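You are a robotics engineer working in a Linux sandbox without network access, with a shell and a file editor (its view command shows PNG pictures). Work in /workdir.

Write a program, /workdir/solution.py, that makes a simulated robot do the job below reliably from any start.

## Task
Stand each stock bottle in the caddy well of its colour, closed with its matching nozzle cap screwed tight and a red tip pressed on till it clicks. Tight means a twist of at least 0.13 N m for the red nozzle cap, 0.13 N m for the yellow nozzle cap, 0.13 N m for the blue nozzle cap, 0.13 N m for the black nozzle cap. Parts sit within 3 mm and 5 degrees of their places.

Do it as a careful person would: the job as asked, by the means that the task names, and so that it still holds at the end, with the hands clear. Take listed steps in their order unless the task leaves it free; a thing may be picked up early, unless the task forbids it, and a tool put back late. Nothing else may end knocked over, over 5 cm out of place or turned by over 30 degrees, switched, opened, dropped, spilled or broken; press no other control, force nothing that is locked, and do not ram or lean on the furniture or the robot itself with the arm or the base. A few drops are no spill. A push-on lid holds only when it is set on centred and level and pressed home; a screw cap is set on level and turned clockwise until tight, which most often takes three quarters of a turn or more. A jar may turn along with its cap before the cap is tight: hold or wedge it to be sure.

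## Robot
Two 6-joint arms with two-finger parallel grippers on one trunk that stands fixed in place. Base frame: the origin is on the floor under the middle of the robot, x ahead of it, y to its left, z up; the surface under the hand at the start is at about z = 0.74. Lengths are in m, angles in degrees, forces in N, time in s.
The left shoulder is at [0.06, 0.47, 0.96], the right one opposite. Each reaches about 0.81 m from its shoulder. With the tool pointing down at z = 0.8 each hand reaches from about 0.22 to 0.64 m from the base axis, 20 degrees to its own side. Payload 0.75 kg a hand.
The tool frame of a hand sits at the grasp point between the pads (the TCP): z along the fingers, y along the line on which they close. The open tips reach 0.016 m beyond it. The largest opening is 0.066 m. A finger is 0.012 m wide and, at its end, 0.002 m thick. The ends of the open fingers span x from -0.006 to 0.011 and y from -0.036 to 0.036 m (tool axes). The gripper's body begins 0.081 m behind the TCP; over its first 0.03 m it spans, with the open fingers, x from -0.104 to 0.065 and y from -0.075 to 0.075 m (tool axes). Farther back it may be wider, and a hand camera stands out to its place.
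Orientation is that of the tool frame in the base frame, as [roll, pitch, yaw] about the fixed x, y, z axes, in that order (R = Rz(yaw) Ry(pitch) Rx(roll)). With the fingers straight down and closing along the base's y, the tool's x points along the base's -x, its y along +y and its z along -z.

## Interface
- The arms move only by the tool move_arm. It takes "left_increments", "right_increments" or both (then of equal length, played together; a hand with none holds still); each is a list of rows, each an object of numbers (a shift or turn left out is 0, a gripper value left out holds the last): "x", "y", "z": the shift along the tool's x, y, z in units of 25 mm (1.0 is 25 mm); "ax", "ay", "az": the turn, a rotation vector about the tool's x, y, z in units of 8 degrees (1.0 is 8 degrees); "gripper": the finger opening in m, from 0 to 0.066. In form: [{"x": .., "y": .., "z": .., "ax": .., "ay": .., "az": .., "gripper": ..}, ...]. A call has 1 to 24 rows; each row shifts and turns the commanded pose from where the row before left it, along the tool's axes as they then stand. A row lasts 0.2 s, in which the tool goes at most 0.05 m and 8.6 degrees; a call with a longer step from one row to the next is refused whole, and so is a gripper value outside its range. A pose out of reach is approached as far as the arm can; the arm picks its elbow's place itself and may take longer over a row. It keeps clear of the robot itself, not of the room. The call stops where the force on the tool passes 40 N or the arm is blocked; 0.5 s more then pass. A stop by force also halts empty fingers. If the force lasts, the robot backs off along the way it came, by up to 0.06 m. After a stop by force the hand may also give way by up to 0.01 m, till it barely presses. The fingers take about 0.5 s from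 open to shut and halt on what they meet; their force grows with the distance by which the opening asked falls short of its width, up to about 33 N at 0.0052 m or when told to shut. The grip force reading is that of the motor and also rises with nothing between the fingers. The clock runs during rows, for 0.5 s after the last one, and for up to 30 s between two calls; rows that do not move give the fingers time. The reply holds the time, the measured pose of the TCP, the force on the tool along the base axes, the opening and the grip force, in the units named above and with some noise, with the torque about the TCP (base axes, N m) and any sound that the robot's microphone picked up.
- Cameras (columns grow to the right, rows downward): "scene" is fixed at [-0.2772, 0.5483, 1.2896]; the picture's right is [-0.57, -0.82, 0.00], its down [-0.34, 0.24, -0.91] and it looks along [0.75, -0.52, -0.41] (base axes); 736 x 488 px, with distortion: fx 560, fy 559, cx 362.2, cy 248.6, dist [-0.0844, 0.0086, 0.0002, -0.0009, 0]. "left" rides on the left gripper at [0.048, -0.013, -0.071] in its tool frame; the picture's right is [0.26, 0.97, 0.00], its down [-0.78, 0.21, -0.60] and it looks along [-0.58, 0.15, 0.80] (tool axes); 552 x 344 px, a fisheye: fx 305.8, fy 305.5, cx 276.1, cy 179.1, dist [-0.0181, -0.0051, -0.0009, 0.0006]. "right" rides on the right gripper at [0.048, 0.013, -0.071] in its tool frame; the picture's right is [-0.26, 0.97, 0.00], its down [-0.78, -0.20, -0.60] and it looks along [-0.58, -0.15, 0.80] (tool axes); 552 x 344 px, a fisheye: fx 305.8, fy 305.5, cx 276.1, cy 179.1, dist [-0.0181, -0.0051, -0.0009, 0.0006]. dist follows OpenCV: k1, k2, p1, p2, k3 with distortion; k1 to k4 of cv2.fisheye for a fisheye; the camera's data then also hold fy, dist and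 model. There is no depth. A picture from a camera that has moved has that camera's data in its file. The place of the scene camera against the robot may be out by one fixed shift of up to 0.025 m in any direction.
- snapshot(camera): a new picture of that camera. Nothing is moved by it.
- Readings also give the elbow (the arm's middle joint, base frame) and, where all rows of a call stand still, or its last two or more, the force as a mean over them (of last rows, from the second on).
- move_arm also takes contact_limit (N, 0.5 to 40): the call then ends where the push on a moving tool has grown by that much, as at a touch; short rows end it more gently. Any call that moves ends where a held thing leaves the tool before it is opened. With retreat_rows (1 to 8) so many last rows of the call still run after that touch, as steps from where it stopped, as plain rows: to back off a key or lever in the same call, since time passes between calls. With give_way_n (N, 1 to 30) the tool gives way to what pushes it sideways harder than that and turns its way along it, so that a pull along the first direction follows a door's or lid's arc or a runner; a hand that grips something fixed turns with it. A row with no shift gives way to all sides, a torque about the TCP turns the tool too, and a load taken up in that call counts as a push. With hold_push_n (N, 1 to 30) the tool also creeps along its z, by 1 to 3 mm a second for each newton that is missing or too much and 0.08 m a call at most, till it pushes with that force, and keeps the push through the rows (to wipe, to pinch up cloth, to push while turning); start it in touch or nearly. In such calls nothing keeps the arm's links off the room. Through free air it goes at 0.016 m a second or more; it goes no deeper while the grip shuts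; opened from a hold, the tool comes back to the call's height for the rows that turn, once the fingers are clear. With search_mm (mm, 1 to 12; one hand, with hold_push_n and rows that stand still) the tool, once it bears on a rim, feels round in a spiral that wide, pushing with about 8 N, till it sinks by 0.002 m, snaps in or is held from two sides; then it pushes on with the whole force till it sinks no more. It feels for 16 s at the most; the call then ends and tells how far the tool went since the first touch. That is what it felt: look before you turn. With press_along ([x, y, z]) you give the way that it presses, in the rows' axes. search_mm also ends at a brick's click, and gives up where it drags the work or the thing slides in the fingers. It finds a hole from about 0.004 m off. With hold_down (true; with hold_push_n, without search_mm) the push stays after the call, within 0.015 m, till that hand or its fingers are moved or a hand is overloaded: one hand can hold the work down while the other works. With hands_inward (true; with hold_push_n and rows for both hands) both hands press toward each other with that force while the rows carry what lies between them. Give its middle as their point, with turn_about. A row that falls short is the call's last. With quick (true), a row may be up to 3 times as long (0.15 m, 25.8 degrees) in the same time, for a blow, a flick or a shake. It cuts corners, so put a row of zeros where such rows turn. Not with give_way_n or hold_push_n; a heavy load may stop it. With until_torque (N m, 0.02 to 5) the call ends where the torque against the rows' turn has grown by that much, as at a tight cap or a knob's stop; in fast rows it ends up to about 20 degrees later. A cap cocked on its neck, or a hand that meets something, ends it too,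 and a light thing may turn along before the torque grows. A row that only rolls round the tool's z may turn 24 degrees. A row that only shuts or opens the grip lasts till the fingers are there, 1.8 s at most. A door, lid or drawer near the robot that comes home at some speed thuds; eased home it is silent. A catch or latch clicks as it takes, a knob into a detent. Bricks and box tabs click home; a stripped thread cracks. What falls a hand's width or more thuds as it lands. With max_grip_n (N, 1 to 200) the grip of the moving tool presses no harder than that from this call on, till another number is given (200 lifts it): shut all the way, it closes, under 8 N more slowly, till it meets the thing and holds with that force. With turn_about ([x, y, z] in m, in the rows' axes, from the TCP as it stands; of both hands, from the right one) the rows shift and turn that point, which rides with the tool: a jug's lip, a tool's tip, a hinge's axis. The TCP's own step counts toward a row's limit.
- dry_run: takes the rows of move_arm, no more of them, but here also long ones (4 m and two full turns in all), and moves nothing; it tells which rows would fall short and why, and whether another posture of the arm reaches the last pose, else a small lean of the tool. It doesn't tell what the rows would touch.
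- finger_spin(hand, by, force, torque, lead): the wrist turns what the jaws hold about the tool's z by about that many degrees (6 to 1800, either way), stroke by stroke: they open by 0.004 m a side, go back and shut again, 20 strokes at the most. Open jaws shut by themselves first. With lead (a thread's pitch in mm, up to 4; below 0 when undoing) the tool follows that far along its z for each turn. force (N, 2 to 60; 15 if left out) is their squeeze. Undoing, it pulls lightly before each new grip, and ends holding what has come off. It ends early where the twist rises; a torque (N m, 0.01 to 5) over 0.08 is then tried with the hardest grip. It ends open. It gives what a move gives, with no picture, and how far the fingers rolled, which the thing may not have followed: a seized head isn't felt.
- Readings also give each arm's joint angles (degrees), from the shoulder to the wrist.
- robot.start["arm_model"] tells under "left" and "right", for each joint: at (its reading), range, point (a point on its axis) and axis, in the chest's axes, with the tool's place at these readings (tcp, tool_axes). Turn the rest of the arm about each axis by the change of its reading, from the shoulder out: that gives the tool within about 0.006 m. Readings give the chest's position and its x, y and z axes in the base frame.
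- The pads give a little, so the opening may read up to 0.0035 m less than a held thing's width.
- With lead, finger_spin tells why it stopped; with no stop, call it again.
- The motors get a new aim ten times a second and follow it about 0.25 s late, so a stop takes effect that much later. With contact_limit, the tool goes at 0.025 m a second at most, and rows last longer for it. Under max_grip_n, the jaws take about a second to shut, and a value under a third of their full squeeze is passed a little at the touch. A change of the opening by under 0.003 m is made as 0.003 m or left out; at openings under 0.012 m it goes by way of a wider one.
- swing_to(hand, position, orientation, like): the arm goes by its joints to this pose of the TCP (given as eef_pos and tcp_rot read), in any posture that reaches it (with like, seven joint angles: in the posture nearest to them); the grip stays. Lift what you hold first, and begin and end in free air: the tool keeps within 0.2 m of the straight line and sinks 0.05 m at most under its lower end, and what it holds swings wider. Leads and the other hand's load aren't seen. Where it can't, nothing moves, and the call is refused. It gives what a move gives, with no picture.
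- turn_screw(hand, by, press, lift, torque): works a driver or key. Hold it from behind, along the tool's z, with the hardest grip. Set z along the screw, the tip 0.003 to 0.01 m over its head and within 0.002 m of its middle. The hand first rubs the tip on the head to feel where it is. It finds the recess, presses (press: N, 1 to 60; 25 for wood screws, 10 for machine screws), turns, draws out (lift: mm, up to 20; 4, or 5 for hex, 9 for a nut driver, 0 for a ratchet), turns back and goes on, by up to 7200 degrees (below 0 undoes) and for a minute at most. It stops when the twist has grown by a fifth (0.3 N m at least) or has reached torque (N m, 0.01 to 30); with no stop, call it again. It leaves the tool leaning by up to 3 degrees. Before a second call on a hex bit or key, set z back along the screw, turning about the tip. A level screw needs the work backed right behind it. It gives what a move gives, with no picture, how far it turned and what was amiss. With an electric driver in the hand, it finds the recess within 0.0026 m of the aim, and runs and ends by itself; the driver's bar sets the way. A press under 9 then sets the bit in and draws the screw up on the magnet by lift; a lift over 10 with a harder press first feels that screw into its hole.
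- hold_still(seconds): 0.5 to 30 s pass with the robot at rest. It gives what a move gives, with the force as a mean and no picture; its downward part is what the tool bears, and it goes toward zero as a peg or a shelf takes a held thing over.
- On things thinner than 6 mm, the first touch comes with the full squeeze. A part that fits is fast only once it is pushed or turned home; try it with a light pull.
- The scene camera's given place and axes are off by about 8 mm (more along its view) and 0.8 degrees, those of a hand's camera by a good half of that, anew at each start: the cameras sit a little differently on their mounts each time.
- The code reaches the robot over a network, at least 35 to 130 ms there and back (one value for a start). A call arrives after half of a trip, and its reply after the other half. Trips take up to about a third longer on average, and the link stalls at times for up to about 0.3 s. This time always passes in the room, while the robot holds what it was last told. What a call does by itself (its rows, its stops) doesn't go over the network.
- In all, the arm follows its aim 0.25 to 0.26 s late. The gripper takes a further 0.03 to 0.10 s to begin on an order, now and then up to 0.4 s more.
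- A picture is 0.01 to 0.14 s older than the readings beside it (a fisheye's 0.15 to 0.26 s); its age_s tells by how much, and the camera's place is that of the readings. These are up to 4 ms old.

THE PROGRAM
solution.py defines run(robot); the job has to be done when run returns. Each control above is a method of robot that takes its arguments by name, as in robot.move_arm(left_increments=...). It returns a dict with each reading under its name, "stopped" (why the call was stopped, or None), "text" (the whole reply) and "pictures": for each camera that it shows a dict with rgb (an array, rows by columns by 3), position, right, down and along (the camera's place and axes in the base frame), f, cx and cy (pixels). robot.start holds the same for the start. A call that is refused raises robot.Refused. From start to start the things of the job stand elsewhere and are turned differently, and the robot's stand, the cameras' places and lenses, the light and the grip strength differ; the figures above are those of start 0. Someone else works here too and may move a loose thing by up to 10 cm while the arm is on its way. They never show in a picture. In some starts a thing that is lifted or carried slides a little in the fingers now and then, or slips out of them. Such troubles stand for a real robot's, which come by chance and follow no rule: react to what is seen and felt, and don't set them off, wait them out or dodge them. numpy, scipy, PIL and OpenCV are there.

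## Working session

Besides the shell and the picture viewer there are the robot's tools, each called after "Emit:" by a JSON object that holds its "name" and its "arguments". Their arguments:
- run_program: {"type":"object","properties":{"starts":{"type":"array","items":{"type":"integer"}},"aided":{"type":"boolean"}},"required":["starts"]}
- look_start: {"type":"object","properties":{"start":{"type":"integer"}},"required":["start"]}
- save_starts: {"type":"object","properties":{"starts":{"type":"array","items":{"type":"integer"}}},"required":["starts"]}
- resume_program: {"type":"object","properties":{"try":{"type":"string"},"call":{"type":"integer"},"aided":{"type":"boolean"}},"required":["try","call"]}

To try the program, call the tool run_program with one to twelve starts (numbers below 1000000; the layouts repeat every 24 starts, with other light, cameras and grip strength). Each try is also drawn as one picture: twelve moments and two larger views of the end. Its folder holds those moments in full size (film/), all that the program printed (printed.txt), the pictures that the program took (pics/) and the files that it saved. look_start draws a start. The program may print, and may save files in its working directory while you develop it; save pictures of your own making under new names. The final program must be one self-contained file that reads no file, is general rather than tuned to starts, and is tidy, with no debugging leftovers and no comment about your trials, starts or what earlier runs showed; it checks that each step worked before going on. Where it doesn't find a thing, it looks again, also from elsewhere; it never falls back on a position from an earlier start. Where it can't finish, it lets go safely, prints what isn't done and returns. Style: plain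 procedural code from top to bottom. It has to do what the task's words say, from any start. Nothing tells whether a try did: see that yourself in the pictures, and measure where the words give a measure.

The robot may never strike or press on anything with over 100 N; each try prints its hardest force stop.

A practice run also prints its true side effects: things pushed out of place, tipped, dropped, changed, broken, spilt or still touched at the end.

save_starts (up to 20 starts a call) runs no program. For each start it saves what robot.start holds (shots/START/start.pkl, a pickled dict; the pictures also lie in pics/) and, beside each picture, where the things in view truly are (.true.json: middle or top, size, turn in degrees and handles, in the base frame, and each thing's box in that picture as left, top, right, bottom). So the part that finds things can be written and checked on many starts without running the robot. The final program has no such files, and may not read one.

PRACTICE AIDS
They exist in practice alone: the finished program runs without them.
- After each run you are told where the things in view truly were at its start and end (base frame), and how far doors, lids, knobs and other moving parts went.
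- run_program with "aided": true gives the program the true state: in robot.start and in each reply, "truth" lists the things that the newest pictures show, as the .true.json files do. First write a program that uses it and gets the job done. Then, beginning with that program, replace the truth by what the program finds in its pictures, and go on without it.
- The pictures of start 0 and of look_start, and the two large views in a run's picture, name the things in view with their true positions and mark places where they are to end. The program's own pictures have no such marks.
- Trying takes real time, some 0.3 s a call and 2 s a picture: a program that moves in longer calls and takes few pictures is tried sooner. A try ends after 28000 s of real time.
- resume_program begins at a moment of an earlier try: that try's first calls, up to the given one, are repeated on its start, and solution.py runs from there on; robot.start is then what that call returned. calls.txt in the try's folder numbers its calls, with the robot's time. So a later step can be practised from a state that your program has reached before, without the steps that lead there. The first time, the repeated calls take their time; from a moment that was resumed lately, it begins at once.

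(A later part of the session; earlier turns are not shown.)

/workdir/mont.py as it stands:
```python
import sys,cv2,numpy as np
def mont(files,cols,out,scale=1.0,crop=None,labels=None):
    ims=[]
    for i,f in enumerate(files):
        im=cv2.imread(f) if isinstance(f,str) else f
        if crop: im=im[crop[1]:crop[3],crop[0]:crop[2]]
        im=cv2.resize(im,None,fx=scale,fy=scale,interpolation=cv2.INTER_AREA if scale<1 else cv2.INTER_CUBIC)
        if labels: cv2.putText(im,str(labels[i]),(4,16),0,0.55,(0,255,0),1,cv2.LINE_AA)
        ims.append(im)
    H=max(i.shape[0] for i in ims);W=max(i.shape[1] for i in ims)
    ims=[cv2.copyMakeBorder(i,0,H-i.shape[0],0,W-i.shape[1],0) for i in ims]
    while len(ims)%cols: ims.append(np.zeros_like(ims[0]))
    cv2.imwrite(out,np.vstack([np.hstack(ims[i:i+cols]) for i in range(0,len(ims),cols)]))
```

```bash
cd /workdir; find runs/016_start98 -maxdepth 2 | grep -v pics/ | head -30; cat $(find runs/016_start98 -name trace.txt) | cut -c1-170
```

```text
runs/016_start98
runs/016_start98/film
runs/016_start98/film/02_75s.png
runs/016_start98/film/08_777s.png
runs/016_start98/film/11_1272s.png
runs/016_start98/film/05_307s.png
runs/016_start98/film/10_1120s.png
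runs/016_start98/film/03_154s.png
runs/016_start98/film/01_35s.png
runs/016_start98/film/07_597s.png
runs/016_start98/film/00_0s.png
runs/016_start98/film/06_428s.png
runs/016_start98/film/09_958s.png
runs/016_start98/film/04_216s.png
runs/016_start98/calls.txt
runs/016_start98/solution.py
runs/016_start98/trace.txt
runs/016_start98/printed.txt
runs/016_start98/pics
runs/016_start98/log.pkl
runs/016_start98/film.png
0 0  survey
57 114  take_stock
57 114   stock missing []
57 114  work
57 114 . close_bottle black bottle3
57 114 .. bring_to_station black bottle3
57 114 ... grasp black bottle3
61 149 ....  fit black bottle [61] d [ 1.2 -0.7  0.1] 0.1 m0.89 a0.74 c0.30
66 156 ....  shut left [130. -20.   6.  65.] cost 0.3 e [ 1.  -0.7  0.2] F[-3.5  3.   0. ] o49.8   23.2
67 158 ... set_down left
70 162 ....  fit black bottle [70] d [ 0.3 -0.4 -1.2] 0.5 m0.88 a0.76 c0.31
75 167 ....  near e [-0.3 -0.1 -3.9] 0.2 F[ 2.6 -7.2 -2.6] o49.8  
76 169 ....  bear (0.5, 1.5, 1.5) e [0.8 0.  1. ] 0.2 F[ 1.  -1.6  3.1] o49.8  
76 169 .... let_go left
78 172 .. grasp black bottle3
83 182 ...  fit black bottle [83] d [-0.   2.7  0.1] 0.1 m0.89 a0.72 c0.57
89 190 ...  shut left [ 90. -85.   4.  65.] cost 0.5 e [1.  1.9 0.2] F[-0.7  3.6  2.4] o49.8   23.1
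89 190 .. see_neck black bottle3
96 203 ...  fit black bottle [92, 96] d [-2.2 -2.2 -0.3] 0.7 m0.80 a0.83 c0.51
96 203 .. set_cap_on black bottle3 black cap7
96 203 ... grasp black cap7
100 210 ....  fit black cap [100] d [-0.7  0.8  0. ] 0.0 m0.79 a0.67 c0.05
106 217 ....  shut right [ 8.  0. 10. 54.] cost 1.4 e [-0.4  1.5  0.1] F[-1.9 -0.2 -0.3] o37.3   23.5
110 224 ...  fit black cap [110] d [-0.5 -0.2 -1.4] 0.3 m0.65 a0.52 c0.55
115 229 ...  near e [-1.8 -0.6 -2.2] 0.5 F[ 0.1  0.1 -2.8] o37.3  
116 232 ...  bear (1, 3, 5, 5) e [-1.  -0.7 -0.3] 0.4 F[0.  0.1 7.6] o37.3  
117 232 ...  bear (2, 0) e [-0.3  0.7  3.2] 0.4 F[-1.1 -1.5 -1.6] o37.3  
117 232 ... let_go right
119 236 .. screw_tight black bottle3 black cap7
124 244 ...  fit black cap [124] d [ 0.9  0.1 -0.2] 0.1 m0.84 a0.72 c0.40
128 250 ...  bear (3.0, 6) e [-0.2  0.2 -1. ] 0.2 F[-0.8  0.   8.5] o37.1  
129 254 ...  spin -160..-50 at -51 T 0.06 e [-0.1 -0.2 -1.4] F[-1.7 -0.6  8.9] o37.1  
130 257 ...  spin -51..59 at 59 T 0.08 e [-0.9  0.2 -1.4] F[-1.4 -2.1  6. ] o37.1  
131 260 ...  spin 59..155 at 154 T 0.08 e [-0.3  0.5 -1.8] F[1.  3.3 9.9] o37.1  
132 261 ...  bear (0, 0) e [-0.5  0.5 -1.8] 0.1 F[-1.2 -1.4 -6.1] o37.1  
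141 278 ...  bear (2.0, 4) e [-1.6 -0.5 -1. ] 0.3 F[-1.  -2.2  5.1] o37.3  
142 282 ...  spin -160..-50 at -50 T 0.04 e [-1.4 -1.3 -1.3] F[ 0.6 -0.5  7.1] o37.3  
143 284 ...  spin -50..60 at -7 T -0.26 e [-1.7 -0.8 -1.7] F[1.6 2.7 3.8] o37.1 stopped in row 7 (right hand): the torque grew by the amount asked; the commanded pose is 
146 287 ...  twist -0.28
147 288 ...  spin -7..-1 at -3 T 0.56 e [-1.8 -1.1 -1.6] F[-2.7 -3.   2.5] o37.4  
150 291 ...  twist 0.55
153 294 ...  twist 0.50
154 295 ...  bear (0, 0) e [-0.4 -0.   0.7] 0.3 F[-0.6 -2.7 -4.5] o37.3  
154 295 ... let_go right
156 298 ..  turned 472
156 298 .. let_go left
158 302 . press_tip_on black bottle3
158 302 .. grasp red tip9
164 318 ...  fit red tip [164] d [-0.3  0.8  0. ] 0.1 m0.92 a0.87 c0.92
169 324 ...  shut left [ 11. -85.  14.  22.] cost 6.8 e [0.1 0.6 0. ] F[ 1.6 -1.2 -0.5] o11.4   22.8
174 336 .. side_shot left
179 347 ..  fit black cap [174, 178] d [ 1.  -0.1  0.1] 0.0 m0.55 a0.43 c0.54
179 347 ..  fit black cap [178] d [-1.3 -0.3 -1.4] 0.0 m0.88 a0.73 c0.65
179 347 ..  fit red tip [174] d [-2.8  0.1 -1. ] 2.2 m0.84 a0.73 c0.70
184 351 ..  near e [ 0.9  0.3 -0.7] 0.4 F[ 0.3  0.3 -0.6] o11.4  
185 353 ..  bear () e [-0.2  0.1  5.7] 0.6 F[ 0.3 -0.4  3.4] o11.4  
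186 354 ..  bear (3, 6, 6) e [-0.2 -0.4  4.4] 0.7 F[-0.1  0.8 13.9] o11.4  snap
187 355 ..  bear (4, 0, 0) e [ 0.9 -0.7  4.3] 0.5 F[ 0.1  0.9 -3.4] o11.4  
187 355 .. let_go left
189 358 . stand_in_well black bottle3
189 358 .. grasp black bottle3
194 370 ...  fit black bottle [194] d [-2.1  0.8 -0. ] 0.1 m0.92 a0.78 c0.22
200 378 ...  shut right [130. -20.   6.  65.] cost 0.3 e [-1.1  1.5 -0.8] F[-1.  -1.9  2.7] o50.2   23.1
204 385 .. side_shot right
209 397 ..  caddy [204, 208] [-0.1 -1.   0.8] 0.87
209 397 ..  caddy [208] [0.2 0.2 0.1] 0.86
209 397 ..  fit black bottle [204, 208] d [-1.2 -0.1 -1.3] 2.0 m0.78 a0.66 c0.61
211 399 ..  near e [-0.4  0.3  0.1] 0.4 F[ 0.7  0.7 -1. ] o50.2  
212 401 ..  bear () e [-0.3  0.9 26. ] 0.4 F[-1.   0.7 -1.2] o50.2  
213 404 ..  bear (2, 4, 4) e [0.2 0.7 2.2] 0.5 F[ 0.4  1.4 11.3] o50.2  
214 405 ..  bear (0, 0) e [0.3 1.2 2.5] 0.5 F[-3.6 -1.6 -3.8] o50.2  
214 405 .. let_go right
218 409 ..  fit black bottle [218] d [-1.   0.8 -1. ] 0.8 m0.92 a0.75 c0.21
218 409 . close_bottle red bottle0
218 409 .. bring_to_station red bottle0
218 409 ... grasp red bottle0
223 422 ....  fit red bottle [223] d [1.  0.6 0.1] 0.2 m0.90 a0.77 c0.59
227 428 ....  shut left [130. -20.   6.  65.] cost 0.3 e [1.9 0.7 0.2] F[ 1.7  1.1 -0.3] o49.8   23.0
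228 430 ... set_down left
232 440 ....  fit red bottle [232] d [-0.8 -0.4 -1.1] 0.2 m0.88 a0.76 c0.65
237 444 ....  near e [ 0.8  1.8 -3.8] 0.6 F[ 1.1 -4.2 -3.5] o49.8  
238 446 ....  bear (0.5, 1.5, 1.5) e [ 1.1 -0.3  1.3] 0.4 F[1.  0.2 2.1] o49.8  
238 446 .... let_go left
240 449 .. grasp red bottle0
245 459 ...  fit red bottle [245] d [0.1 3.1 0.1] 0.1 m0.83 a0.71 c0.84
252 468 ...  shut left [ 90. -85.   4.  65.] cost 0.5 e [-0.4  2.6 -1.1] F[ 1.1 -1.  -0.1] o49.8   22.7
252 468 .. see_neck red bottle0
259 481 ...  fit red bottle [259, 255] d [-1.5 -3.2 -0.1] 0.7 m0.76 a0.75 c0.76
259 481 .. set_cap_on red bottle0 red cap4
259 481 ... grasp red cap4
263 488 ....  fit red cap [263] d [-1.1  0.6  0. ] 0.0 m0.93 a0.87 c0.93
268 494 ....  shut right [ 8.  0. 10. 54.] cost 1.2 e [-1.5  0.2 -0.6] F[1.1 2.5 3.9] o37.6   23.1
272 502 ...  fit red cap [272] d [ 0.2 -0.1 -0.2] 0.6 m0.76 a0.65 c0.83
277 506 ...  near e [-0.8  0.2 -0.2] 0.2 F[ 0.5  0.2 -2.6] o37.6  
278 509 ...  bear (1, 3, 5, 5) e [-0.4 -0.3 -0. ] 0.3 F[-0.2  0.4  9.5] o37.6  
279 510 ...  bear (2, 0) e [-0.2  0.2  1.8] 0.3 F[-2.6 -2.8 -1.5] o37.6  
279 510 ... let_go right
281 513 .. screw_tight red bottle0 red cap4
286 521 ...  fit red cap [286] d [ 0.1  0.6 -0.2] 0.0 m0.90 a0.89 c0.92
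293 529 ...  bear (3.0, 6) e [-0.1  0.3  0.5] 0.3 F[1.6 2.6 9.6] o37.6  
294 532 ...  spin -160..-50 at -51 T 0.07 e [-0.3 -1.6  0.3] F[0.9 2.1 9.8] o37.6  
295 535 ...  spin -51..59 at 59 T 0.06 e [-2.8  0.5  0.1] F[-0.8  1.3  7.5] o37.6  
296 538 ...  spin 59..155 at 155 T 0.09 e [-2.3  1.5 -0.1] F[0.6 2.7 5.8] o37.6  
297 539 ...  bear (0, 0) e [-2.4  1.6 -0.1] 0.5 F[-0.9  2.2  0.5] o37.6  
304 555 ...  bear (2.0, 4) e [-0.4  0.7  0.3] 0.3 F[2.  5.9 9.8] o37.4  
305 558 ...  spin -160..-50 at -51 T 0.06 e [-1.  -1.9 -0. ] F[-1.4 -0.6  7.6] o37.4  
306 561 ...  spin -51..59 at -9 T -0.3 e [-2.4 -2.1 -0.4] F[ 0.  -0.1  2.3] o37.4 stopped in row 6 (right hand): the torque grew by the amount asked; the commanded pose i
309 564 ...  twist -0.25
310 565 ...  spin -9..-3 at -4 T 0.37 e [-1.4 -1.6 -0. ] F[-5.2 -8.5  4.4] o37.1  
313 568 ...  twist 0.39
316 571 ...  twist 0.34
317 572 ...  bear (0, 0) e [-0.   0.1  0. ] 0.2 F[ 0.6 -0.2 -2.9] o37.1  
317 572 ... let_go right
319 575 ..  turned 471
319 575 .. let_go left
321 578 . press_tip_on red bottle0
321 578 .. grasp red tip10
327 593 ...  fit red tip [327] d [-1.1 -0.8  0. ] 2.1 m0.92 a0.86 c0.92
330 598 ...  shut left [ 11. 100.  13.  22.] cost 6.7 e [-0.3 -0.3 -0.4] F[-2.5  2.5  0.6] o11.4   22.8
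335 610 .. side_shot left
340 620 ..  fit red cap [335, 339] d [ 0.8 -0.8 -0. ] 0.0 m0.65 a0.54 c0.84
340 620 ..  fit red cap [339] d [-2.  -0.6 -1.8] 0.0 m0.89 a0.80 c0.85
340 620 ..  fit red tip [335] d [-0.1  0.1 -0.5] 0.3 m0.46 a0.32 c0.68
345 624 ..  near e [-0.7 -0.5 -2.8] 0.3 F[ 1.1 -1.7 -1.6] o11.4  
346 626 ..  bear () e [0.1 0.2 4.6] 0.5 F[-1.9  2.2  2.6] o11.4  
347 628 ..  bear (3, 6, 6) e [-2.   1.3 -0.6] 1.3 F[-0.9  0.5 13.1] o11.4  snap
348 629 ..  bear (4, 0, 0) e [0.7 0.5 2. ] 0.7 F[-1.7  2.4 -0.9] o11.4  
348 629 .. let_go left
350 632 . stand_in_well red bottle0
350 632 .. grasp red bottle0
355 645 ...  fit red bottle [355] d [ 2.  -4.5  0. ] 0.1 m0.93 a0.73 c0.60
360 651 ...  shut left [130. -20.   6.  65.] cost 0.4 e [ 2.7 -4.8  0.3] F[-2.1  3.5  0.9] o49.8   23.3
364 659 .. side_shot left
371 674 ..  caddy [364, 369] [-0.1  0.7  0.2] 0.94
371 674 ..  caddy [369] [-0.2 -0.1  0.1] 0.86
371 674 ..  fit red bottle [364, 369] d [-0.5 -0.1 -1.8] 2.4 m0.65 a0.54 c0.77
375 678 ..  near e [0.2 0.1 0.5] 0.3 F[ 0.7 -0.5 -0.1] o49.8  
376 680 ..  bear () e [-0.4  0.3 28.3] 0.2 F[ 1.  -0.1 -0.8] o49.8  
377 683 ..  bear (2, 4, 4) e [-0.4  0.4  1.2] 0.6 F[0.3 0.1 5.7] o49.8  
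378 684 ..  bear (0, 0) e [-0.3 -0.1  1.5] 0.6 F[ 0.1  0.9 -4.6] o49.8  
378 684 .. let_go left
382 688 ..  fit red bottle [382] d [ 0.7 -0.5  1.6] 1.1 m0.92 a0.71 c0.61
382 688 . close_bottle blue bottle2
382 688 .. bring_to_station blue bottle2
382 688 ... grasp blue bottle2
386 695 ....  fit blue bottle [386] d [1.  0.3 0.1] 0.1 m0.90 a0.64 c0.38
393 704 ....  shut left [130. -20.   6.  65.] cost 0.3 e [-0.4 -0.9 -0.8] F[ 4.3 -2.9  0. ] o50.6   22.9
394 707 ... set_down left
398 714 ....  fit blue bottle [398] d [ 1.4  0.2 -2. ] 0.8 m0.85 a0.71 c0.40
403 719 ....  near e [-0.9  1.5 -3.3] 0.6 F[-0.4 -0.6 -4.8] o50.6  
404 721 ....  bear (0.5, 1.5, 1.5) e [1.3 0.1 1.7] 0.3 F[ 0.  -0.1  1.4] o50.6  
404 721 .... let_go left
406 724 .. grasp blue bottle2
410 731 ...  fit blue bottle [410] d [3.6 1.8 0.1] 0.1 m0.74 a0.67 c0.62
415 738 ...  shut left [ 90. -85.   4.  65.] cost 0.5 e [4.2 1.3 0.3] F[-0.4  2.6  2.2] o50.2   22.5
415 738 .. see_neck blue bottle2
422 751 ...  fit blue bottle [418, 422] d [-2.3 -2.3 -0.2] 0.7 m0.88 a0.79 c0.63
422 751 .. set_cap_on blue bottle2 blue cap6
422 751 ... grasp blue cap6
426 758 ....  fit blue cap [426] d [-0.5  0.3  0. ] 0.0 m0.83 a0.75 c0.92
433 767 ....  shut right [ 8.  0. 10. 54.] cost 1.4 e [0.5 0.9 0.1] F[1.9 1.  0.6] o37.8   22.7
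437 774 ...  fit blue cap [437] d [-0.5  0.  -1.1] 0.9 m0.77 a0.64 c0.82
442 779 ...  near e [ 0.2 -0.2 -0.6] 0.3 F[ 0.   0.4 -2.1] o37.8  
443 781 ...  bear (1, 3, 5, 5) e [-0.3 -0.4 -0.2] 0.5 F[0.1 0.1 9.2] o37.8  
444 782 ...  bear (2, 0) e [-0.5 -0.4 -0.2] 0.4 F[-0.6 -1.5 -4.4] o37.8  
444 782 ... let_go right
446 785 .. screw_tight blue bottle2 blue cap6
451 793 ...  fit blue cap [451] d [1.1 0.7 0.1] 0.0 m0.92 a0.91 c0.92
458 802 ...  bear (3.0, 6) e [-0.4 -0.3 -1.7] 0.2 F[-1.1  1.3  9.1] o37.3  
459 805 ...  spin -160..-50 at -50 T 0.13 e [ 0.4 -1.  -1.7] F[-1.1 -1.8  6.2] o37.3  
460 808 ...  spin -50..60 at 60 T 0.1 e [-1.3 -0.  -1.9] F[-0.6 -0.9  6.5] o37.3  
461 812 ...  spin 60..155 at 155 T 0.08 e [-0.9  0.5 -2.3] F[0.7 2.8 4.8] o37.1  
462 812 ...  bear (0, 0) e [-0.9  0.7 -2.4] 0.3 F[-1.  -1.2 -6.2] o37.1  
472 831 ...  bear (2.0, 4) e [-0.  -0.2 -0.3] 0.3 F[ 0.7  1.3 10.9] o37.1  
473 835 ...  spin -160..-50 at -50 T 0.1 e [-0.  -1.6 -0.4] F[ 0.6 -1.3 10.1] o37.1  
474 837 ...  spin -50..60 at -8 T -0.26 e [-1.4 -1.1 -0.4] F[-1.2 -0.1  0.8] o37.1 stopped in row 6 (right hand): the torque grew by the amount asked; the commanded pose 
477 840 ...  twist -0.24
478 841 ...  spin -8..-2 at -4 T 0.49 e [-1.  -0.6 -0.4] F[-1.7 -3.2  4.5] o37.4  
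481 844 ...  twist 0.46
484 847 ...  twist 0.46
485 848 ...  bear (0, 0) e [-0.5 -0.3 -0.4] 0.2 F[ 0.9  3.  -0.6] o37.4  
485 848 ... let_go right
487 852 ..  turned 470
487 852 .. let_go left
489 855 . press_tip_on blue bottle2
489 855 .. grasp red tip8
495 872 ...  fit red tip [495] d [-0.2  1.1 -0. ] 0.9 m0.93 a0.82 c0.93
502 878 ...  shut right [ 11. -66.  12.  22.] cost 2.8 e [-0.7  4.   1.1] F[ 2.   2.3 -0.4] o11.5   22.6
507 890 .. side_shot right
512 901 ..  fit blue cap [507, 511] d [-1.1  0.5  0.1] 0.0 m0.59 a0.45 c0.82
512 901 ..  fit blue cap [511] d [ 0.8 -0.8  1.2] 0.0 m0.92 a0.86 c0.89
512 901 ..  fit red tip [507] d [-1.7 -0.  -0.4] 2.4 m0.67 a0.64 c0.84
517 906 ..  near e [-1.9  0.7 -1. ] 0.5 F[ 0.4  0.5 -3.7] o11.4  
518 908 ..  bear () e [ 0.4 -1.1  1.6] 0.4 F[-0.4 -0.7  2.2] o11.4  
519 909 ..  bear (3, 6, 6) e [ 0.8 -1.1  0.1] 0.4 F[ 0.1 -0.1 11.9] o11.4  snap
520 910 ..  bear (4, 0, 0) e [ 1.  -0.9  0.5] 0.4 F[ 0.2 -0.3 -3. ] o11.4  
520 910 .. let_go right
522 914 . stand_in_well blue bottle2
522 914 .. grasp blue bottle2
527 925 ...  fit blue bottle [527] d [4.1 0.5 0. ] 0.0 m0.79 a0.69 c0.70
530 930 ...  shut left [130. -40.   6.  65.] cost 0.6 e [5.2 0.1 0.3] F[-2.3  5.5 -0.1] o49.9   22.6
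534 938 .. side_shot left
539 951 ..  caddy [534, 538] [-0.6  0.8 -0.6] 0.93
539 951 ..  caddy [538] [ 0.1  0.  -0.1] 0.93
539 951 ..  fit blue bottle [534, 538] d [ 0.7 -0.2 -3.5] 1.8 m0.72 a0.59 c0.64
544 956 ..  near e [0.1 0.9 3. ] 0.2 F[-2.3  3.2 -3.3] o49.9  
545 958 ..  bear () e [ 0.5  0.  37.6] 1.2 F[ 0.8 -0.8  0.2] o49.9  
550 962 ..  near e [ 0.3  0.6 -1.1] 0.3 F[-6.2  6.3 -3.5] o49.9  
551 965 ..  bear () e [ 0.6 -0.6 29.1] 0.5 F[ 1.5 -0.6 -1. ] o49.8  
552 967 ..  bear (2, 4, 4) e [-0.8 -1.5  1.1] 0.9 F[-1.5  2.9  5.6] o49.8  
553 968 ..  bear (0, 0) e [-1.6 -2.8  2.7] 0.8 F[-2.6  3.5 -3.6] o49.8  
553 968 .. let_go left
557 972 ..  fit blue bottle [557] d [-0.1 -0.8  1.7] 0.8 m0.89 a0.61 c0.54
557 972 . close_bottle yellow bottle1
557 972 .. bring_to_station yellow bottle1
557 972 ... grasp yellow bottle1
562 984 ....  fit yellow bottle [562] d [0.4 1.6 0.1] 0.1 m0.95 a0.86 c0.80
568 992 ....  shut left [ 70. -70.   6.  65.] cost 1.1 e [2.7 1.5 0.3] F[ 1.5 -0.3 -0.9] o49.8   23.2
569 994 ... set_down left
574 1008 ....  fit yellow bottle [574] d [-0.2 -0.2 -0.9] 1.1 m0.82 a0.73 c0.55
579 1012 ....  near e [-0.3 -0.1 -0.5] 0.2 F[ 1.7 -1.1 -4.6] o49.8  
580 1014 ....  bear (0.5, 1.5, 1.5) e [-1.  -0.7  3.2] 0.4 F[-0.7  1.2  5.6] o49.8  
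580 1014 .... let_go left
582 1018 .. grasp yellow bottle1
586 1024 ...  fit yellow bottle [586] d [-3.7  3.3  0.1] 0.1 m0.74 a0.69 c0.68
591 1031 ...  shut left [ 90. -85.   4.  65.] cost 0.5 e [-4.2  2.9 -0.8] F[-0.8  0.3 -0.3] o50.2   22.6
591 1031 .. see_neck yellow bottle1
598 1044 ...  fit yellow bottle [594, 598] d [-2.6 -2.2 -0.1] 0.2 m0.75 a0.67 c0.51
598 1044 .. set_cap_on yellow bottle1 yellow cap5
598 1044 ... grasp yellow cap5
603 1054 ....  fit yellow cap [603] d [-0.1  0.1  0.1] 2.6 m0.90 a0.88 c0.93
609 1062 ....  shut right [ 8. 40. 10. 54.] cost 5.0 e [-0.3 -0.7 -0.8] F[ 1.9  0.9 -0.5] o37.4   23.1
615 1078 ...  fit yellow cap [615] d [-0.2  0.4 -1.1] 0.1 m0.88 a0.74 c0.85
620 1083 ...  near e [ 0.5  0.6 -0.5] 0.1 F[ 3.7  3.9 -0.6] o37.4  
621 1085 ...  bear (1, 3, 5, 5) e [-0.  -1.6 -3.4] 2.0 F[0.3 2.9 8.8] o37.4  
622 1086 ...  bear (2, 0) e [-0.1 -0.9 -0.8] 1.2 F[-1.5 -3.4 -4.2] o37.4  
622 1086 ... let_go right
624 1090 .. screw_tight yellow bottle1 yellow cap5
629 1102 ...  fit yellow cap [629] d [-0.3 -1.6 -0.1] 0.0 m0.92 a0.90 c0.92
636 1110 ...  bear (3.0, 6) e [ 1.4  0.6 -0.9] 0.3 F[1.  0.9 8.7] o37.1  
637 1113 ...  spin -160..-50 at -51 T 0.08 e [-0.7 -0.5 -1.9] F[-1.6 -2.3  7.3] o37.3  
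638 1117 ...  spin -51..59 at 59 T 0.06 e [-3.6  2.4 -2.1] F[-1.3 -0.2  5.8] o37.1  
639 1120 ...  spin 59..155 at 155 T 0.08 e [-3.5  3.7 -2.8] F[0.1 2.2 6.3] o37.1  
640 1121 ...  bear (0, 0) e [-3.6  3.8 -2.5] 0.3 F[0.9 2.3 0. ] o37.1  
649 1139 ...  bear (2.0, 4) e [-0.1  0.9  0.3] 0.3 F[1.  1.3 7.7] o37.3  
650 1142 ...  spin -160..-50 at -51 T 0.1 e [-0.5 -0.6 -0.1] F[-0.5 -0.5  5.7] o37.3  
651 1144 ...  spin -51..59 at -8 T -0.23 e [-1.8  0.1 -0.5] F[1.1 2.1 2. ] o37.3 stopped in row 7 (right hand): the torque grew by the amount asked; the commanded pose is
654 1148 ...  twist -0.26
655 1148 ...  spin -8..-2 at -3 T 0.39 e [-1.8  0.3 -0.4] F[-3.6 -4.5  3.3] o37.4  
658 1152 ...  twist 0.31
661 1155 ...  twist 0.28
662 1156 ...  bear (0, 0) e [ 0.1  0.  -0. ] 0.2 F[-2.  -3.5 -0.3] o37.3  
662 1156 ... let_go right
664 1160 ..  turned 472
664 1160 .. let_go left
666 1163 . press_tip_on yellow bottle1
666 1163 .. grasp red tip11
672 1178 ...  fit red tip [672] d [0.2 1.7 0. ] 1.8 m0.92 a0.86 c0.92
678 1185 ...  shut left [  11. -100.   15.   18.] cost 11.6 e [1.7 1.3 0.4] F[-2.4  3.8  1.6] o11.2   23.2
683 1198 .. side_shot left
688 1208 ..  fit yellow cap [683, 687] d [ 1.7  0.4 -0.1] 0.1 m0.63 a0.47 c0.78
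688 1208 ..  fit yellow cap [687] d [-0.9 -0.7 -1.1] 0.0 m0.90 a0.72 c0.82
688 1208 ..  fit red tip [683] d [-0.7 -0.2  0.6] 0.5 m0.71 a0.68 c0.80
691 1211 ..  near e [ 0.1  0.1 -0.7] 0.1 F[-1.7  3.4  2.2] o11.2  
692 1213 ..  bear () e [ 0.5 -0.6  3.9] 0.1 F[-0.9  2.8  3.6] o11.2  
693 1214 ..  bear (3, 6, 6) e [ 1.2 -0.4  2.9] 0.5 F[ 1.5 -1.3 10.9] o11.2  snap
694 1215 ..  bear (4, 0, 0) e [ 1.8 -0.5  3. ] 0.5 F[ 0.4  1.3 -3.3] o11.2  
694 1215 .. let_go left
696 1218 . stand_in_well yellow bottle1
696 1218 .. grasp yellow bottle1
701 1230 ...  fit yellow bottle [701] d [ 0.7  3.  -0. ] 0.0 m0.73 a0.00 c0.00
704 1234 ...  shut left [130.  20.   6.  65.] cost 1.5 e [ 1.3  2.3 -0.2] F[0.4 1.7 3.3] o50.1   22.9
708 1242 .. side_shot left
713 1253 ..  caddy [708, 712] [ 0.7  0.3 -0.2] 0.92
713 1253 ..  caddy [712] [-0.2 -0.   0.1] 0.90
713 1253 ..  fit yellow bottle [712] d [ 0.8  0.  -1.4] 0.0 m0.94 a0.86 c0.56
718 1258 ..  near e [0.7 0.2 2.6] 0.3 F[ 7.6 -6.2 -2. ] o50.1  
719 1260 ..  bear () e [ 0.5  0.1 31.1] 0.5 F[ 4.3 -4.  -1.4] o50.1  
720 1262 ..  bear (2, 4, 4) e [-0.9  0.3  1.4] 0.7 F[ 0.  -0.8 -1.4] o49.9  
721 1264 ..  bear (0, 0) e [ 0.3 -1.2  4.6] 0.9 F[-1.5  2.4 -4.4] o49.9  
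721 1264 .. let_go left
725 1268 ..  fit yellow bottle [725] d [ 0.4 -0.3  0.9] 0.9 m0.86 a0.00 c0.00
725 1268  free_hands
```

```bash
cd /workdir; grep -n -B14 -A6 '!!' runs/016_start101/trace.txt | cut -c1-170 | head -70; echo; grep -n -B14 -A22 '!!' runs/016_start111/trace.txt | cut -c1-170
```

```text
13-78 175 ....  bear (0.5, 1.5, 1.5) e [-0.6 -1.2  0.1] 0.3 F[-0.3  1.7  3.7] o49.6  
14-78 175 .... let_go left
15-80 179 .. grasp blue bottle2
16-84 189 ...  fit blue bottle [84] d [ 0.1 -2.3 -0.1] 0.1 m0.93 a0.82 c0.52
17-91 198 ...  shut left [ 90. -85.   4.  65.] cost 0.5 e [-1.9 -2.7 -1.8] F[-0.1 -0.5  0.1] o49.6   33.1
18-91 198 .. see_neck blue bottle2
19-98 211 ...  fit blue bottle [98, 94] d [ 0.5  0.4 -0.2] 0.5 m0.89 a0.74 c0.55
20-98 211 .. set_cap_on blue bottle2 blue cap6
21-98 211 ... grasp blue cap6
22-102 218 ....  fit blue cap [102] d [-0.2  1.1  0.1] 0.0 m0.92 a0.82 c0.93
23-105 222 ....  shut right [ 8.  0. 10. 54.] cost 1.2 e [-0.2  1.3 -0.9] F[-1.8 -2.4  1.9] o37.2   33.1
24-109 229 ...  fit blue cap [109] d [ 0.1  0.1 -0.8] 0.1 m0.81 a0.69 c0.84
25-114 234 ...  near e [ 0.7 -0.1 -1.8] 0.4 F[ 2.   2.7 -0.6] o37.2  
26-115 237 ...  bear (1, 3, 5, 5) e [1.5 1.2 5.5] 1.2 F[ 1.   0.6 12.7] o37.4  
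27:115 237 ... !! the blue cap does not go over the neck
28-115 237 . free_hands
29-115 237 .. lay_aside right
30:115 237 ... !! there is no place to put the blue cap down
31-115 237 . free_hands
32-115 237 .. lay_aside right
33:115 237 ... !! there is no place to put the blue cap down
34-115 237 . free_hands
35-115 237 .. lay_aside right
36:115 237 ... !! there is no place to put the blue cap down
37-115 237 . free_hands
38-115 237 .. lay_aside right
39:115 237 ... !! there is no place to put the blue cap down
40-115 237 . free_hands
41-115 237 .. lay_aside right
42:115 237 ... !! there is no place to put the blue cap down
43-115 237 . free_hands
44-115 237 .. lay_aside right
45:115 237 ... !! there is no place to put the blue cap down
46-115 237 . free_hands
47-115 237 .. lay_aside right
48:115 237 ... !! there is no place to put the blue cap down
49-115 237 . free_hands
50-115 237 .. lay_aside right
51:115 237 ... !! there is no place to put the blue cap down
52-115 237 . free_hands
53-115 237 .. lay_aside right
54:115 237 ... !! there is no place to put the blue cap down
55-115 237 . free_hands
56-115 237 .. lay_aside right
57:115 237 ... !! there is no place to put the blue cap down
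58-115 237 . free_hands
59-115 237 .. lay_aside right
60:115 237 ... !! there is no place to put the blue cap down
61-115 237 . free_hands
62-115 237 .. lay_aside right
63:115 237 ... !! there is no place to put the blue cap down
64-115 237 . free_hands
65-115 237 .. lay_aside right
66:115 237 ... !! there is no place to put the blue cap down
67-115 237 . free_hands
68-115 237 .. lay_aside right
69:115 237 ... !! there is no place to put the blue cap down
70-115 237 . free_hands
71-115 237 .. lay_aside right
72:115 237 ... !! there is no place to put the blue cap down
73-115 237 . free_hands
74-115 237 .. lay_aside right
75:115 237 ... !! there is no place to put the blue cap down
76-115 237 . free_hands
77-115 237 .. lay_aside right
78:115 237 ... !! there is no place to put the blue cap down
79-115 237 . free_hands
80-115 237 .. lay_aside right
81:115 237 ... !! there is no place to put the blue cap down
82-115 237 . free_hands

185-505 862 ...  bear (0, 0) e [-0.1 -0.2  0.1] 0.2 F[ 0.6  0.1 -4.7] o37.4  
186-505 862 ... let_go right
187-507 865 ..  turned 468
188-507 865 .. let_go left
189-509 868 . press_tip_on red bottle0
190-509 868 .. grasp red tip8
191-515 884 ...  fit red tip [515] d [-0.3 -1.1  0. ] 2.1 m0.92 a0.85 c0.92
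192-520 889 ...  shut right [11. 85. 13. 22.] cost 7.2 e [-1.5 -0.2 -0.6] F[-0.9 -1.5  1. ] o11.2   28.1
193-526 904 .. side_shot right
194-533 921 ..  fit red cap [526, 531] d [ 2.4  3.  -0. ] 0.0 m0.68 a0.62 c0.91
195-533 921 ..  fit red cap [531] d [ 0.  0. -0.] 0.0 m0.86 a0.80 c0.93
196-533 921 ..  fit red tip [526] d [ 0.1  0.1 -0.2] 1.9 m0.74 a0.54 c0.82
197-538 926 ..  near e [ 0.2  0.4 -0.6] 0.3 F[ 0.6  1.  -1.6] o11.2  
198-539 927 ..  bear () e [ 3.4  2.5 15.4] 1.5 F[-3.7 -2.4 13.7] o11.2  
199:540 928 .. !! the tip does not go over the nozzle
200-540 928 . free_hands
201-540 928 .. lay_aside right
202-540 928 ... set_down right
203-545 943 ....  fit red tip [545] d [-1.7  0.2 -1.1] 0.1 m0.83 a0.83 c0.83
204-547 945 ....  near e [ 0.6 -0.2 -0.2] 0.2 F[-3.6 -4.1  0.3] o11.2  
205-548 946 ....  bear (0, 0) e [1.3 1.1 0.5] 0.6 F[-0.4 -0.7  5.4] o11.2  
206-548 946 .... let_go right
207-552 958 . survey
208-608 1069 .  caddy [556, 560, 563, 566, 569, 572, 575, 578, 584, 588, 591, 594, 597, 600, 603, 606] [ 1.1 -0.2 -0.6] 0.97
209-608 1069 . take_stock
210-608 1069 .  stock missing []
211-608 1069 . press_tip_on red bottle0
212-608 1069 .. grasp red tip8
213-613 1083 ...  fit red tip [613] d [ 0.4 -1.1  0. ] 0.9 m0.93 a0.83 c0.93
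214-618 1088 ...  shut right [11. 85. 12. 22.] cost 4.7 e [-0.2 -1.3 -0.5] F[-1.4 -1.6  2.6] o11.2   27.6
215-624 1105 .. side_shot right
216-631 1121 ..  fit red cap [624, 629] d [ 1.9  2.5 -0. ] 0.0 m0.71 a0.63 c0.92
217-631 1121 ..  fit red cap [629] d [0.  0.1 0. ] 0.0 m0.86 a0.81 c0.92
218-631 1121 ..  fit red tip [624] d [1.9 0.1 0.6] 2.1 m0.71 a0.55 c0.84
219-634 1124 ..  near e [-0.1  0.2  0.2] 0.4 F[ 3.1  0.9 -1.9] o11.2  
220-635 1126 ..  bear () e [ 0.1 -0.8  3.9] 0.5 F[-3.6 -0.9  2.9] o11.2  
221-636 1127 ..  bear (3, 6, 6) e [-2.3 -3.6  1.6] 0.8 F[ 0.5  1.8 20.1] o11.2  snap
```

```bash
cd /workdir; grep -n -B10 -A12 '!!' runs/016_start96/trace.txt | cut -c1-170; for s in 96 101 111; do echo $s; grep -h -E 'near e|bear \(\)|bear \(1, 3|bear \(3, 6|fit red tip' runs/016_start$s/trace.txt | cut -c1-120 | grep -v 'o4[89]\|o50'; done
```

```text
109-315 571 ...  spin -21..-15 at -17 T 0.36 e [-1.2 -1.  -2.3] F[-3.7 -5.8  1.3] o36.9  
110-318 574 ...  twist 0.35
111-321 577 ...  twist 0.34
112-322 578 ...  bear (0, 0) e [ 0.  -0.1 -0.1] 0.4 F[2.4 5.1 2.7] o36.9  
113-322 578 ... let_go right
114-324 581 ..  turned 458
115-324 581 .. let_go left
116-326 585 . press_tip_on yellow bottle1
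117-326 585 .. grasp red tip9
118-332 600 ...  fit red tip [332] d [-1.2  0.2  0. ] 2.5 m0.00 a0.03 c0.00
119:332 600 ... !! the red tip is not where it was
120-332 600 . free_hands
121-332 600 .. let_go left
122-335 609 . survey
123-391 721 .  caddy [339, 343, 346, 349, 352, 355, 358, 361, 367, 371, 374, 377, 380, 383, 386, 389] [-0.2 -0.3 -0.2] 0.98
124-391 721 . take_stock
125-391 721 .  stock missing []
126-391 721 . press_tip_on yellow bottle1
127-391 721 .. grasp red tip8
128-396 740 ...  fit red tip [396] d [-0.2 -0.3  0. ] 0.5 m0.92 a0.87 c0.92
129-403 747 ...  shut left [ 11. -85.  12.  22.] cost 4.3 e [ 1.1 -1.5  0.5] F[ 1.6 -2.3  0.6] o11.1   32.9
130-408 760 .. side_shot left
131-413 769 ..  fit yellow cap [408, 412] d [-0.1 -0.1  0.1] 0.1 m0.72 a0.61 c0.74
--
256-715 1275 ...  twist -0.28
257-716 1276 ...  spin -8..-2 at -4 T 0.52 e [-0.7 -1.4 -1.2] F[-2.1 -7.   3.3] o36.9  
258-719 1279 ...  twist 0.45
259-722 1282 ...  twist 0.42
260-723 1284 ...  bear (0, 0) e [ 0.1 -0.  -0. ] 0.4 F[-0.1  0.3  0.2] o36.9  
261-723 1284 ... let_go right
262-725 1287 ..  turned 470
263-725 1287 .. let_go left
264-727 1290 . press_tip_on red bottle0
265-727 1290 .. grasp red tip10
266:729 1296 ... !! the left arm finds no free way
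267-729 1296 . free_hands
268-729 1296 .. let_go left
269-732 1310 . survey
270-788 1422 .  caddy [736, 740, 743, 746, 749, 752, 755, 758, 764, 768, 771, 774, 777, 780, 783, 786] [-0.4 -0.5 -0.1] 0.98
271-788 1422 . take_stock
272-788 1422 .  stock missing []
273-788 1422 . press_tip_on red bottle0
274-788 1422 .. grasp red tip10
275-792 1432 ...  fit red tip [792] d [ 0.9 -1.1 -0. ] 1.5 m0.89 a0.84 c0.91
276-795 1436 ...  shut left [ 11. -85.  12.  22.] cost 2.8 e [ 1.2 -0.5  0. ] F[ 0.4 -0.2  1.2] o11.7   33.0
277-800 1447 .. side_shot left
278-805 1456 ..  fit red cap [800, 804] d [-0.1 -0.  -0. ] 0.0 m0.72 a0.63 c0.71
96
117 233 ...  near e [-0.4 -0.   0.1] 0.4 F[-1.8 -0.8 -1.6] o37.7  
118 236 ...  bear (1, 3, 5, 5) e [ 1.  -0.1  1.8] 0.5 F[-2.2 -1.4 11. ] o37.5  
166 322 ...  fit red tip [166] d [ 0.4 -0.3  0. ] 2.5 m0.93 a0.83 c0.92
183 353 ..  fit red tip [178] d [-1.6 -0.1 -0.6] 2.2 m0.71 a0.58 c0.65
188 357 ..  near e [ 0.4 -0.7  0.2] 0.4 F[ 1.4 -0.3 -1.9] o11.2  
189 359 ..  bear () e [-1.5  0.3  3.7] 0.7 F[0.1 0.6 4.3] o11.2  
190 360 ..  bear (3, 6, 6) e [-0.6 -0.1  2.2] 0.7 F[ 1.6  0.7 12.3] o11.2  snap
280 510 ...  near e [-0.5  0.6 -1.1] 0.2 F[-0.1 -0.1 -2.6] o36.9  
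281 512 ...  bear (1, 3, 5, 5) e [-1.3  0.5  2.2] 0.2 F[ 0.8  0.5 14.7] o36.9  
332 600 ...  fit red tip [332] d [-1.2  0.2  0. ] 2.5 m0.00 a0.03 c0.00
396 740 ...  fit red tip [396] d [-0.2 -0.3  0. ] 0.5 m0.92 a0.87 c0.92
413 769 ..  fit red tip [408, 412] d [ 0.8 -0.   0.4] 0.2 m0.82 a0.71 c0.83
416 772 ..  near e [ 0.2 -0.1 -0. ] 0.5 F[0.1 0.2 2.3] o11.0  
417 774 ..  bear () e [-0.5  0.2  3.3] 0.4 F[ 1.2 -1.   1.4] o11.0  
418 775 ..  bear (3, 6, 6) e [0.5 0.4 1.5] 0.9 F[ 0.7  0.2 10.5] o11.0  snap
510 924 ...  near e [ 0.8 -0.9 -0.4] 0.2 F[ 2.1  2.6 -1. ] o37.1  
511 926 ...  bear (1, 3, 5, 5) e [-0.9 -0.4  1.5] 0.3 F[ 1.1  2.4 13. ] o37.1  
561 1014 ...  fit red tip [561] d [0.5 0.9 0. ] 0.5 m0.92 a0.86 c0.92
578 1044 ..  fit red tip [573, 577] d [-1.5  0.  -1. ] 0.2 m0.63 a0.56 c0.70
583 1048 ..  near e [-1.   0.2 -0.5] 0.4 F[ 2.7 -5.1 -1.7] o11.3  
584 1050 ..  bear () e [-0.2  0.6  2.8] 0.2 F[-1.4  1.2  2. ] o11.3  
585 1052 ..  bear (3, 6, 6) e [0.4 0.8 1.5] 0.7 F[-0.5 -0.8 11. ] o11.3  snap
644 1159 ....  near e [-0.9 -0.  -0.9] 0.3 F[ 1.7 -3.2 -5. ] o46.9  
681 1215 ...  near e [-0.5 -0.3  0.2] 0.4 F[3.3 4.4 0.1] o37.1  
682 1217 ...  bear (1, 3, 5, 5) e [-1.2 -0.1  1.7] 0.5 F[ 0.8  0.2 11. ] o37.1  
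792 1432 ...  fit red tip [792] d [ 0.9 -1.1 -0. ] 1.5 m0.89 a0.84 c0.91
805 1456 ..  fit red tip [800, 804] d [-1.6 -0.2 -1.7] 1.9 m0.70 a0.59 c0.79
808 1459 ..  near e [-0.4 -0.5 -0.3] 0.5 F[ 0.3 -1.9  0.3] o11.7  
809 1461 ..  bear () e [-0.7  0.7  5.2] 0.5 F[ 0.7 -0.7  1.7] o11.7  
810 1462 ..  bear (3, 6, 6) e [-0.6  1.5  2. ] 0.4 F[ 0.5 -1.4 10.3] o11.7  snap
101
114 234 ...  near e [ 0.7 -0.1 -1.8] 0.4 F[ 2.   2.7 -0.6] o37.2  
115 237 ...  bear (1, 3, 5, 5) e [1.5 1.2 5.5] 1.2 F[ 1.   0.6 12.7] o37.4  
111
116 228 ...  near e [ 0.9 -0.1  1.5] 0.4 F[ 1.7  2.5 -2.1] o37.7  
117 230 ...  bear (1, 3, 5, 5) e [-0.5 -0.5  0.5] 0.4 F[-0.6 -1.   9.6] o37.7  
169 319 ...  fit red tip [169] d [ 0.3 -0.2  0. ] 0.8 m0.93 a0.84 c0.93
186 349 ..  fit red tip [181, 185] d [-0.7  0.2  0.8] 0.8 m0.58 a0.45 c0.75
189 352 ..  near e [0.5 0.3 0.2] 0.1 F[-2.1 -0.7  2.5] o11.2  
190 354 ..  bear () e [0.8 1.2 3.7] 0.3 F[-2.3 -0.9  2.6] o11.2  
191 355 ..  bear (3, 6, 6) e [0.3 1.2 0.3] 0.4 F[ 1.7 -1.3 12.2] o11.2  snap
284 503 ...  near e [ 0.  -0.3 -0.7] 0.3 F[-1.9 -3.5 -1.4] o37.4  
285 505 ...  bear (1, 3, 5, 5) e [-0.1  0.1  0.8] 0.2 F[-2.4 -1.1 10.3] o37.4  
336 596 ...  fit red tip [336] d [ 0.3 -0.9 -0. ] 0.5 m0.92 a0.86 c0.92
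353 627 ..  fit red tip [348] d [-3.6 -0.  -1.5] 1.0 m0.82 a0.74 c0.84
356 630 ..  near e [-0.5 -0.3 -0. ] 0.3 F[ 2.4  2.4 -3.1] o11.7  
357 632 ..  bear () e [ 2.1 -1.2  3. ] 0.4 F[0.2 1.5 3. ] o11.7  
358 633 ..  bear (3, 6, 6) e [ 1.8 -0.1  1.4] 0.5 F[-0.9  0.5 12.1] o11.7  snap
465 796 ...  near e [-0.3 -1.  -0.8] 0.1 F[-2.2 -2.8 -1.1] o37.7  
466 798 ...  bear (1, 3, 5, 5) e [0.4 1.9 0.2] 0.2 F[ 0.9  1.7 11.8] o37.7  
515 884 ...  fit red tip [515] d [-0.3 -1.1  0. ] 2.1 m0.92 a0.85 c0.92
533 921 ..  fit red tip [526] d [ 0.1  0.1 -0.2] 1.9 m0.74 a0.54 c0.82
538 926 ..  near e [ 0.2  0.4 -0.6] 0.3 F[ 0.6  1.  -1.6] o11.2  
539 927 ..  bear () e [ 3.4  2.5 15.4] 1.5 F[-3.7 -2.4 13.7] o11.2  
545 943 ....  fit red tip [545] d [-1.7  0.2 -1.1] 0.1 m0.83 a0.83 c0.83
547 945 ....  near e [ 0.6 -0.2 -0.2] 0.2 F[-3.6 -4.1  0.3] o11.2  
613 1083 ...  fit red tip [613] d [ 0.4 -1.1  0. ] 0.9 m0.93 a0.83 c0.93
631 1121 ..  fit red tip [624] d [1.9 0.1 0.6] 2.1 m0.71 a0.55 c0.84
634 1124 ..  near e [-0.1  0.2  0.2] 0.4 F[ 3.1  0.9 -1.9] o11.2  
635 1126 ..  bear () e [ 0.1 -0.8  3.9] 0.5 F[-3.6 -0.9  2.9] o11.2  
636 1127 ..  bear (3, 6, 6) e [-2.3 -3.6  1.6] 0.8 F[ 0.5  1.8 20.1] o11.2  snap
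729 1279 ...  near e [ 0.5 -0.8 -1.6] 0.2 F[-1.8 -1.4 -2.3] o37.4  
730 1281 ...  bear (1, 3, 5, 5) e [-0.4  0.8  0.6] 0.3 F[1.5 1.4 9.9] o37.4  
779 1367 ...  fit red tip [779] d [-0.2 -0.3 -0. ] 1.0 m0.85 a0.78 c0.91
795 1395 ..  fit red tip [790] d [-1.5 -0.2 -1.7] 0.5 m0.84 a0.74 c0.64
799 1398 ..  near e [0.3 0.1 0.6] 0.1 F[ 1.4  1.7 -3.5] o11.7  
800 1400 ..  bear () e [0.2 0.9 3.9] 0.3 F[-1.3 -1.8  2.7] o11.7  
801 1401 ..  bear (3, 6, 6) e [0.6 0.3 1.1] 0.3 F[ 0.8 -0.7 10.8] o11.7  snap
```

```bash
cd /workdir; cat rl.py off.py sh.py; cat t17.py
```

```text
import pickle,glob,cv2,numpy as np
def rundir(n,s=None):
    return sorted(glob.glob(f'/workdir/runs/{int(n):03d}_*'+('' if s is None else f'start{s}')))[0]
def load(n,s=None,decode=True):
    fs=glob.glob(rundir(n,s)+'/**/log.pkl',recursive=True)
    f=open(fs[0],'rb'); out=[]
    while True:
        try: e=pickle.load(f)
        except Exception: break
        if decode:
            for p in e[3].get('pictures',{}).values(): p['rgb']=cv2.imdecode(p['rgb'],1)[:,:,::-1].copy()
        out.append(e)
    return out
def shots(L):
    out=[];last=None
    for e in L:
        if 'left_eef_pos' in e[3]: last=e[3]
        if e[1]=='snapshot':
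            c,p=list(e[3]['pictures'].items())[0]; out.append(dict(n=e[0],hand=c,pic=p,read=last,truth=e[3].get('truth')))
    return out
import pickle,sys,rl,time,glob
from mont import mont
for f in sorted(glob.glob('/workdir/src/[a-i]_*.py')): exec(compile(open(f).read(),f,'exec'))
np.set_printoptions(linewidth=200,suppress=True,precision=2)
def reset():
    world.clear(); things.clear(); job.clear()
    for h in HANDS: arms[h].update(base=SHOULDER[h],offsets=np.zeros(6),mount=np.zeros(6),balance=np.float32([0.95,1,1.08]),held=None)
def loadshots(run,st):
    L=rl.load(run,st); out=[]
    for e in rl.shots(L):
        if e['hand']=='scene': continue
        take_in(e['read']); s=make_shot(e['hand'],e['pic']); s['n']=e['n']; s['truth']=e['truth']; out.append(s)
    return L,out
def bgr(s): return np.clip(s['image'],0,255).astype(np.uint8)[:,:,::-1].copy()
def dots(im,s,X,col=(0,255,0)):
    for u in project(s,np.reshape(X,(-1,3))):
        if np.abs(u).max()<2000: cv2.circle(im,tuple(np.round(u*16).astype(int).tolist()),14,col,-1,cv2.LINE_AA,4)
import rl,sys
from mont import mont
L=rl.load(int(sys.argv[1]),int(sys.argv[2])); S=rl.shots(L)
if len(sys.argv)>3: S=eval('S[%s]'%sys.argv[3])
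cols=3 if len(S)<10 else 4 if len(S)<21 else 5
mont([s['pic']['rgb'][:,:,::-1].copy() for s in S],cols,'v/a.png',min(1,3.0/cols),labels=[s['n'] for s in S])
from t16 import *
def crop(s,f,n=400):
    u=project(s,hull_points(f)); c=(u.min(0)+u.max(0))/2; h=max((u.max(0)-u.min(0)).max()*.6,20); k=n/2/h
    im=cv2.warpAffine(bgr(s),np.array([[k,0,n/2-k*c[0]],[0,k,n/2-k*c[1]]]),(n,n),flags=cv2.INTER_CUBIC)
    for p in project(s,outline(f,s['at'],RADIUS[f['kind']]/8)[0]): cv2.circle(im,tuple(np.round((p-c)*k+n/2).astype(int).tolist()),1,(0,255,0),-1)
    return im
if __name__=='__main__':
    st=int(sys.argv[1]); S=load2(st) if st>60 else load(st); to=gauge(S); things[:]=pickle.load(open(f'/tmp/th{st}.pkl','rb'))
    part=[p for p in PARTS if name(p)==sys.argv[2]][0]; things[:]=other_things(part)
    T=[t for s in S[::-1] for t in s['truth'] if t['name'].startswith(part['colour']) and t['name'].endswith(part['kind'])]; print(to(T[0]['centre'])*1000,T[0]['tilt'])
    P=likely_poses(part,S,(0.48,0.0),(0.3,0.56)); F=[best_fit(p,S,.6*RADIUS[part['kind']]) for p in P]
    for p,f in zip(P,F): print(along_axis(p,length(p)/2)*1000,p['axis'],'->',along_axis(f,length(f)/2)*1000,f['axis'],'%.2f %.2f %d'%(f['agreement'],f['contrast'],f['evidence']))
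    f=max(F,key=lambda f:f['evidence']); V=views_of(f,S)
    mont([crop(s,f) for s,c in V],4,'v/a.png',1,labels=[s['hand']+str(s['n']) for s,c in V])
```

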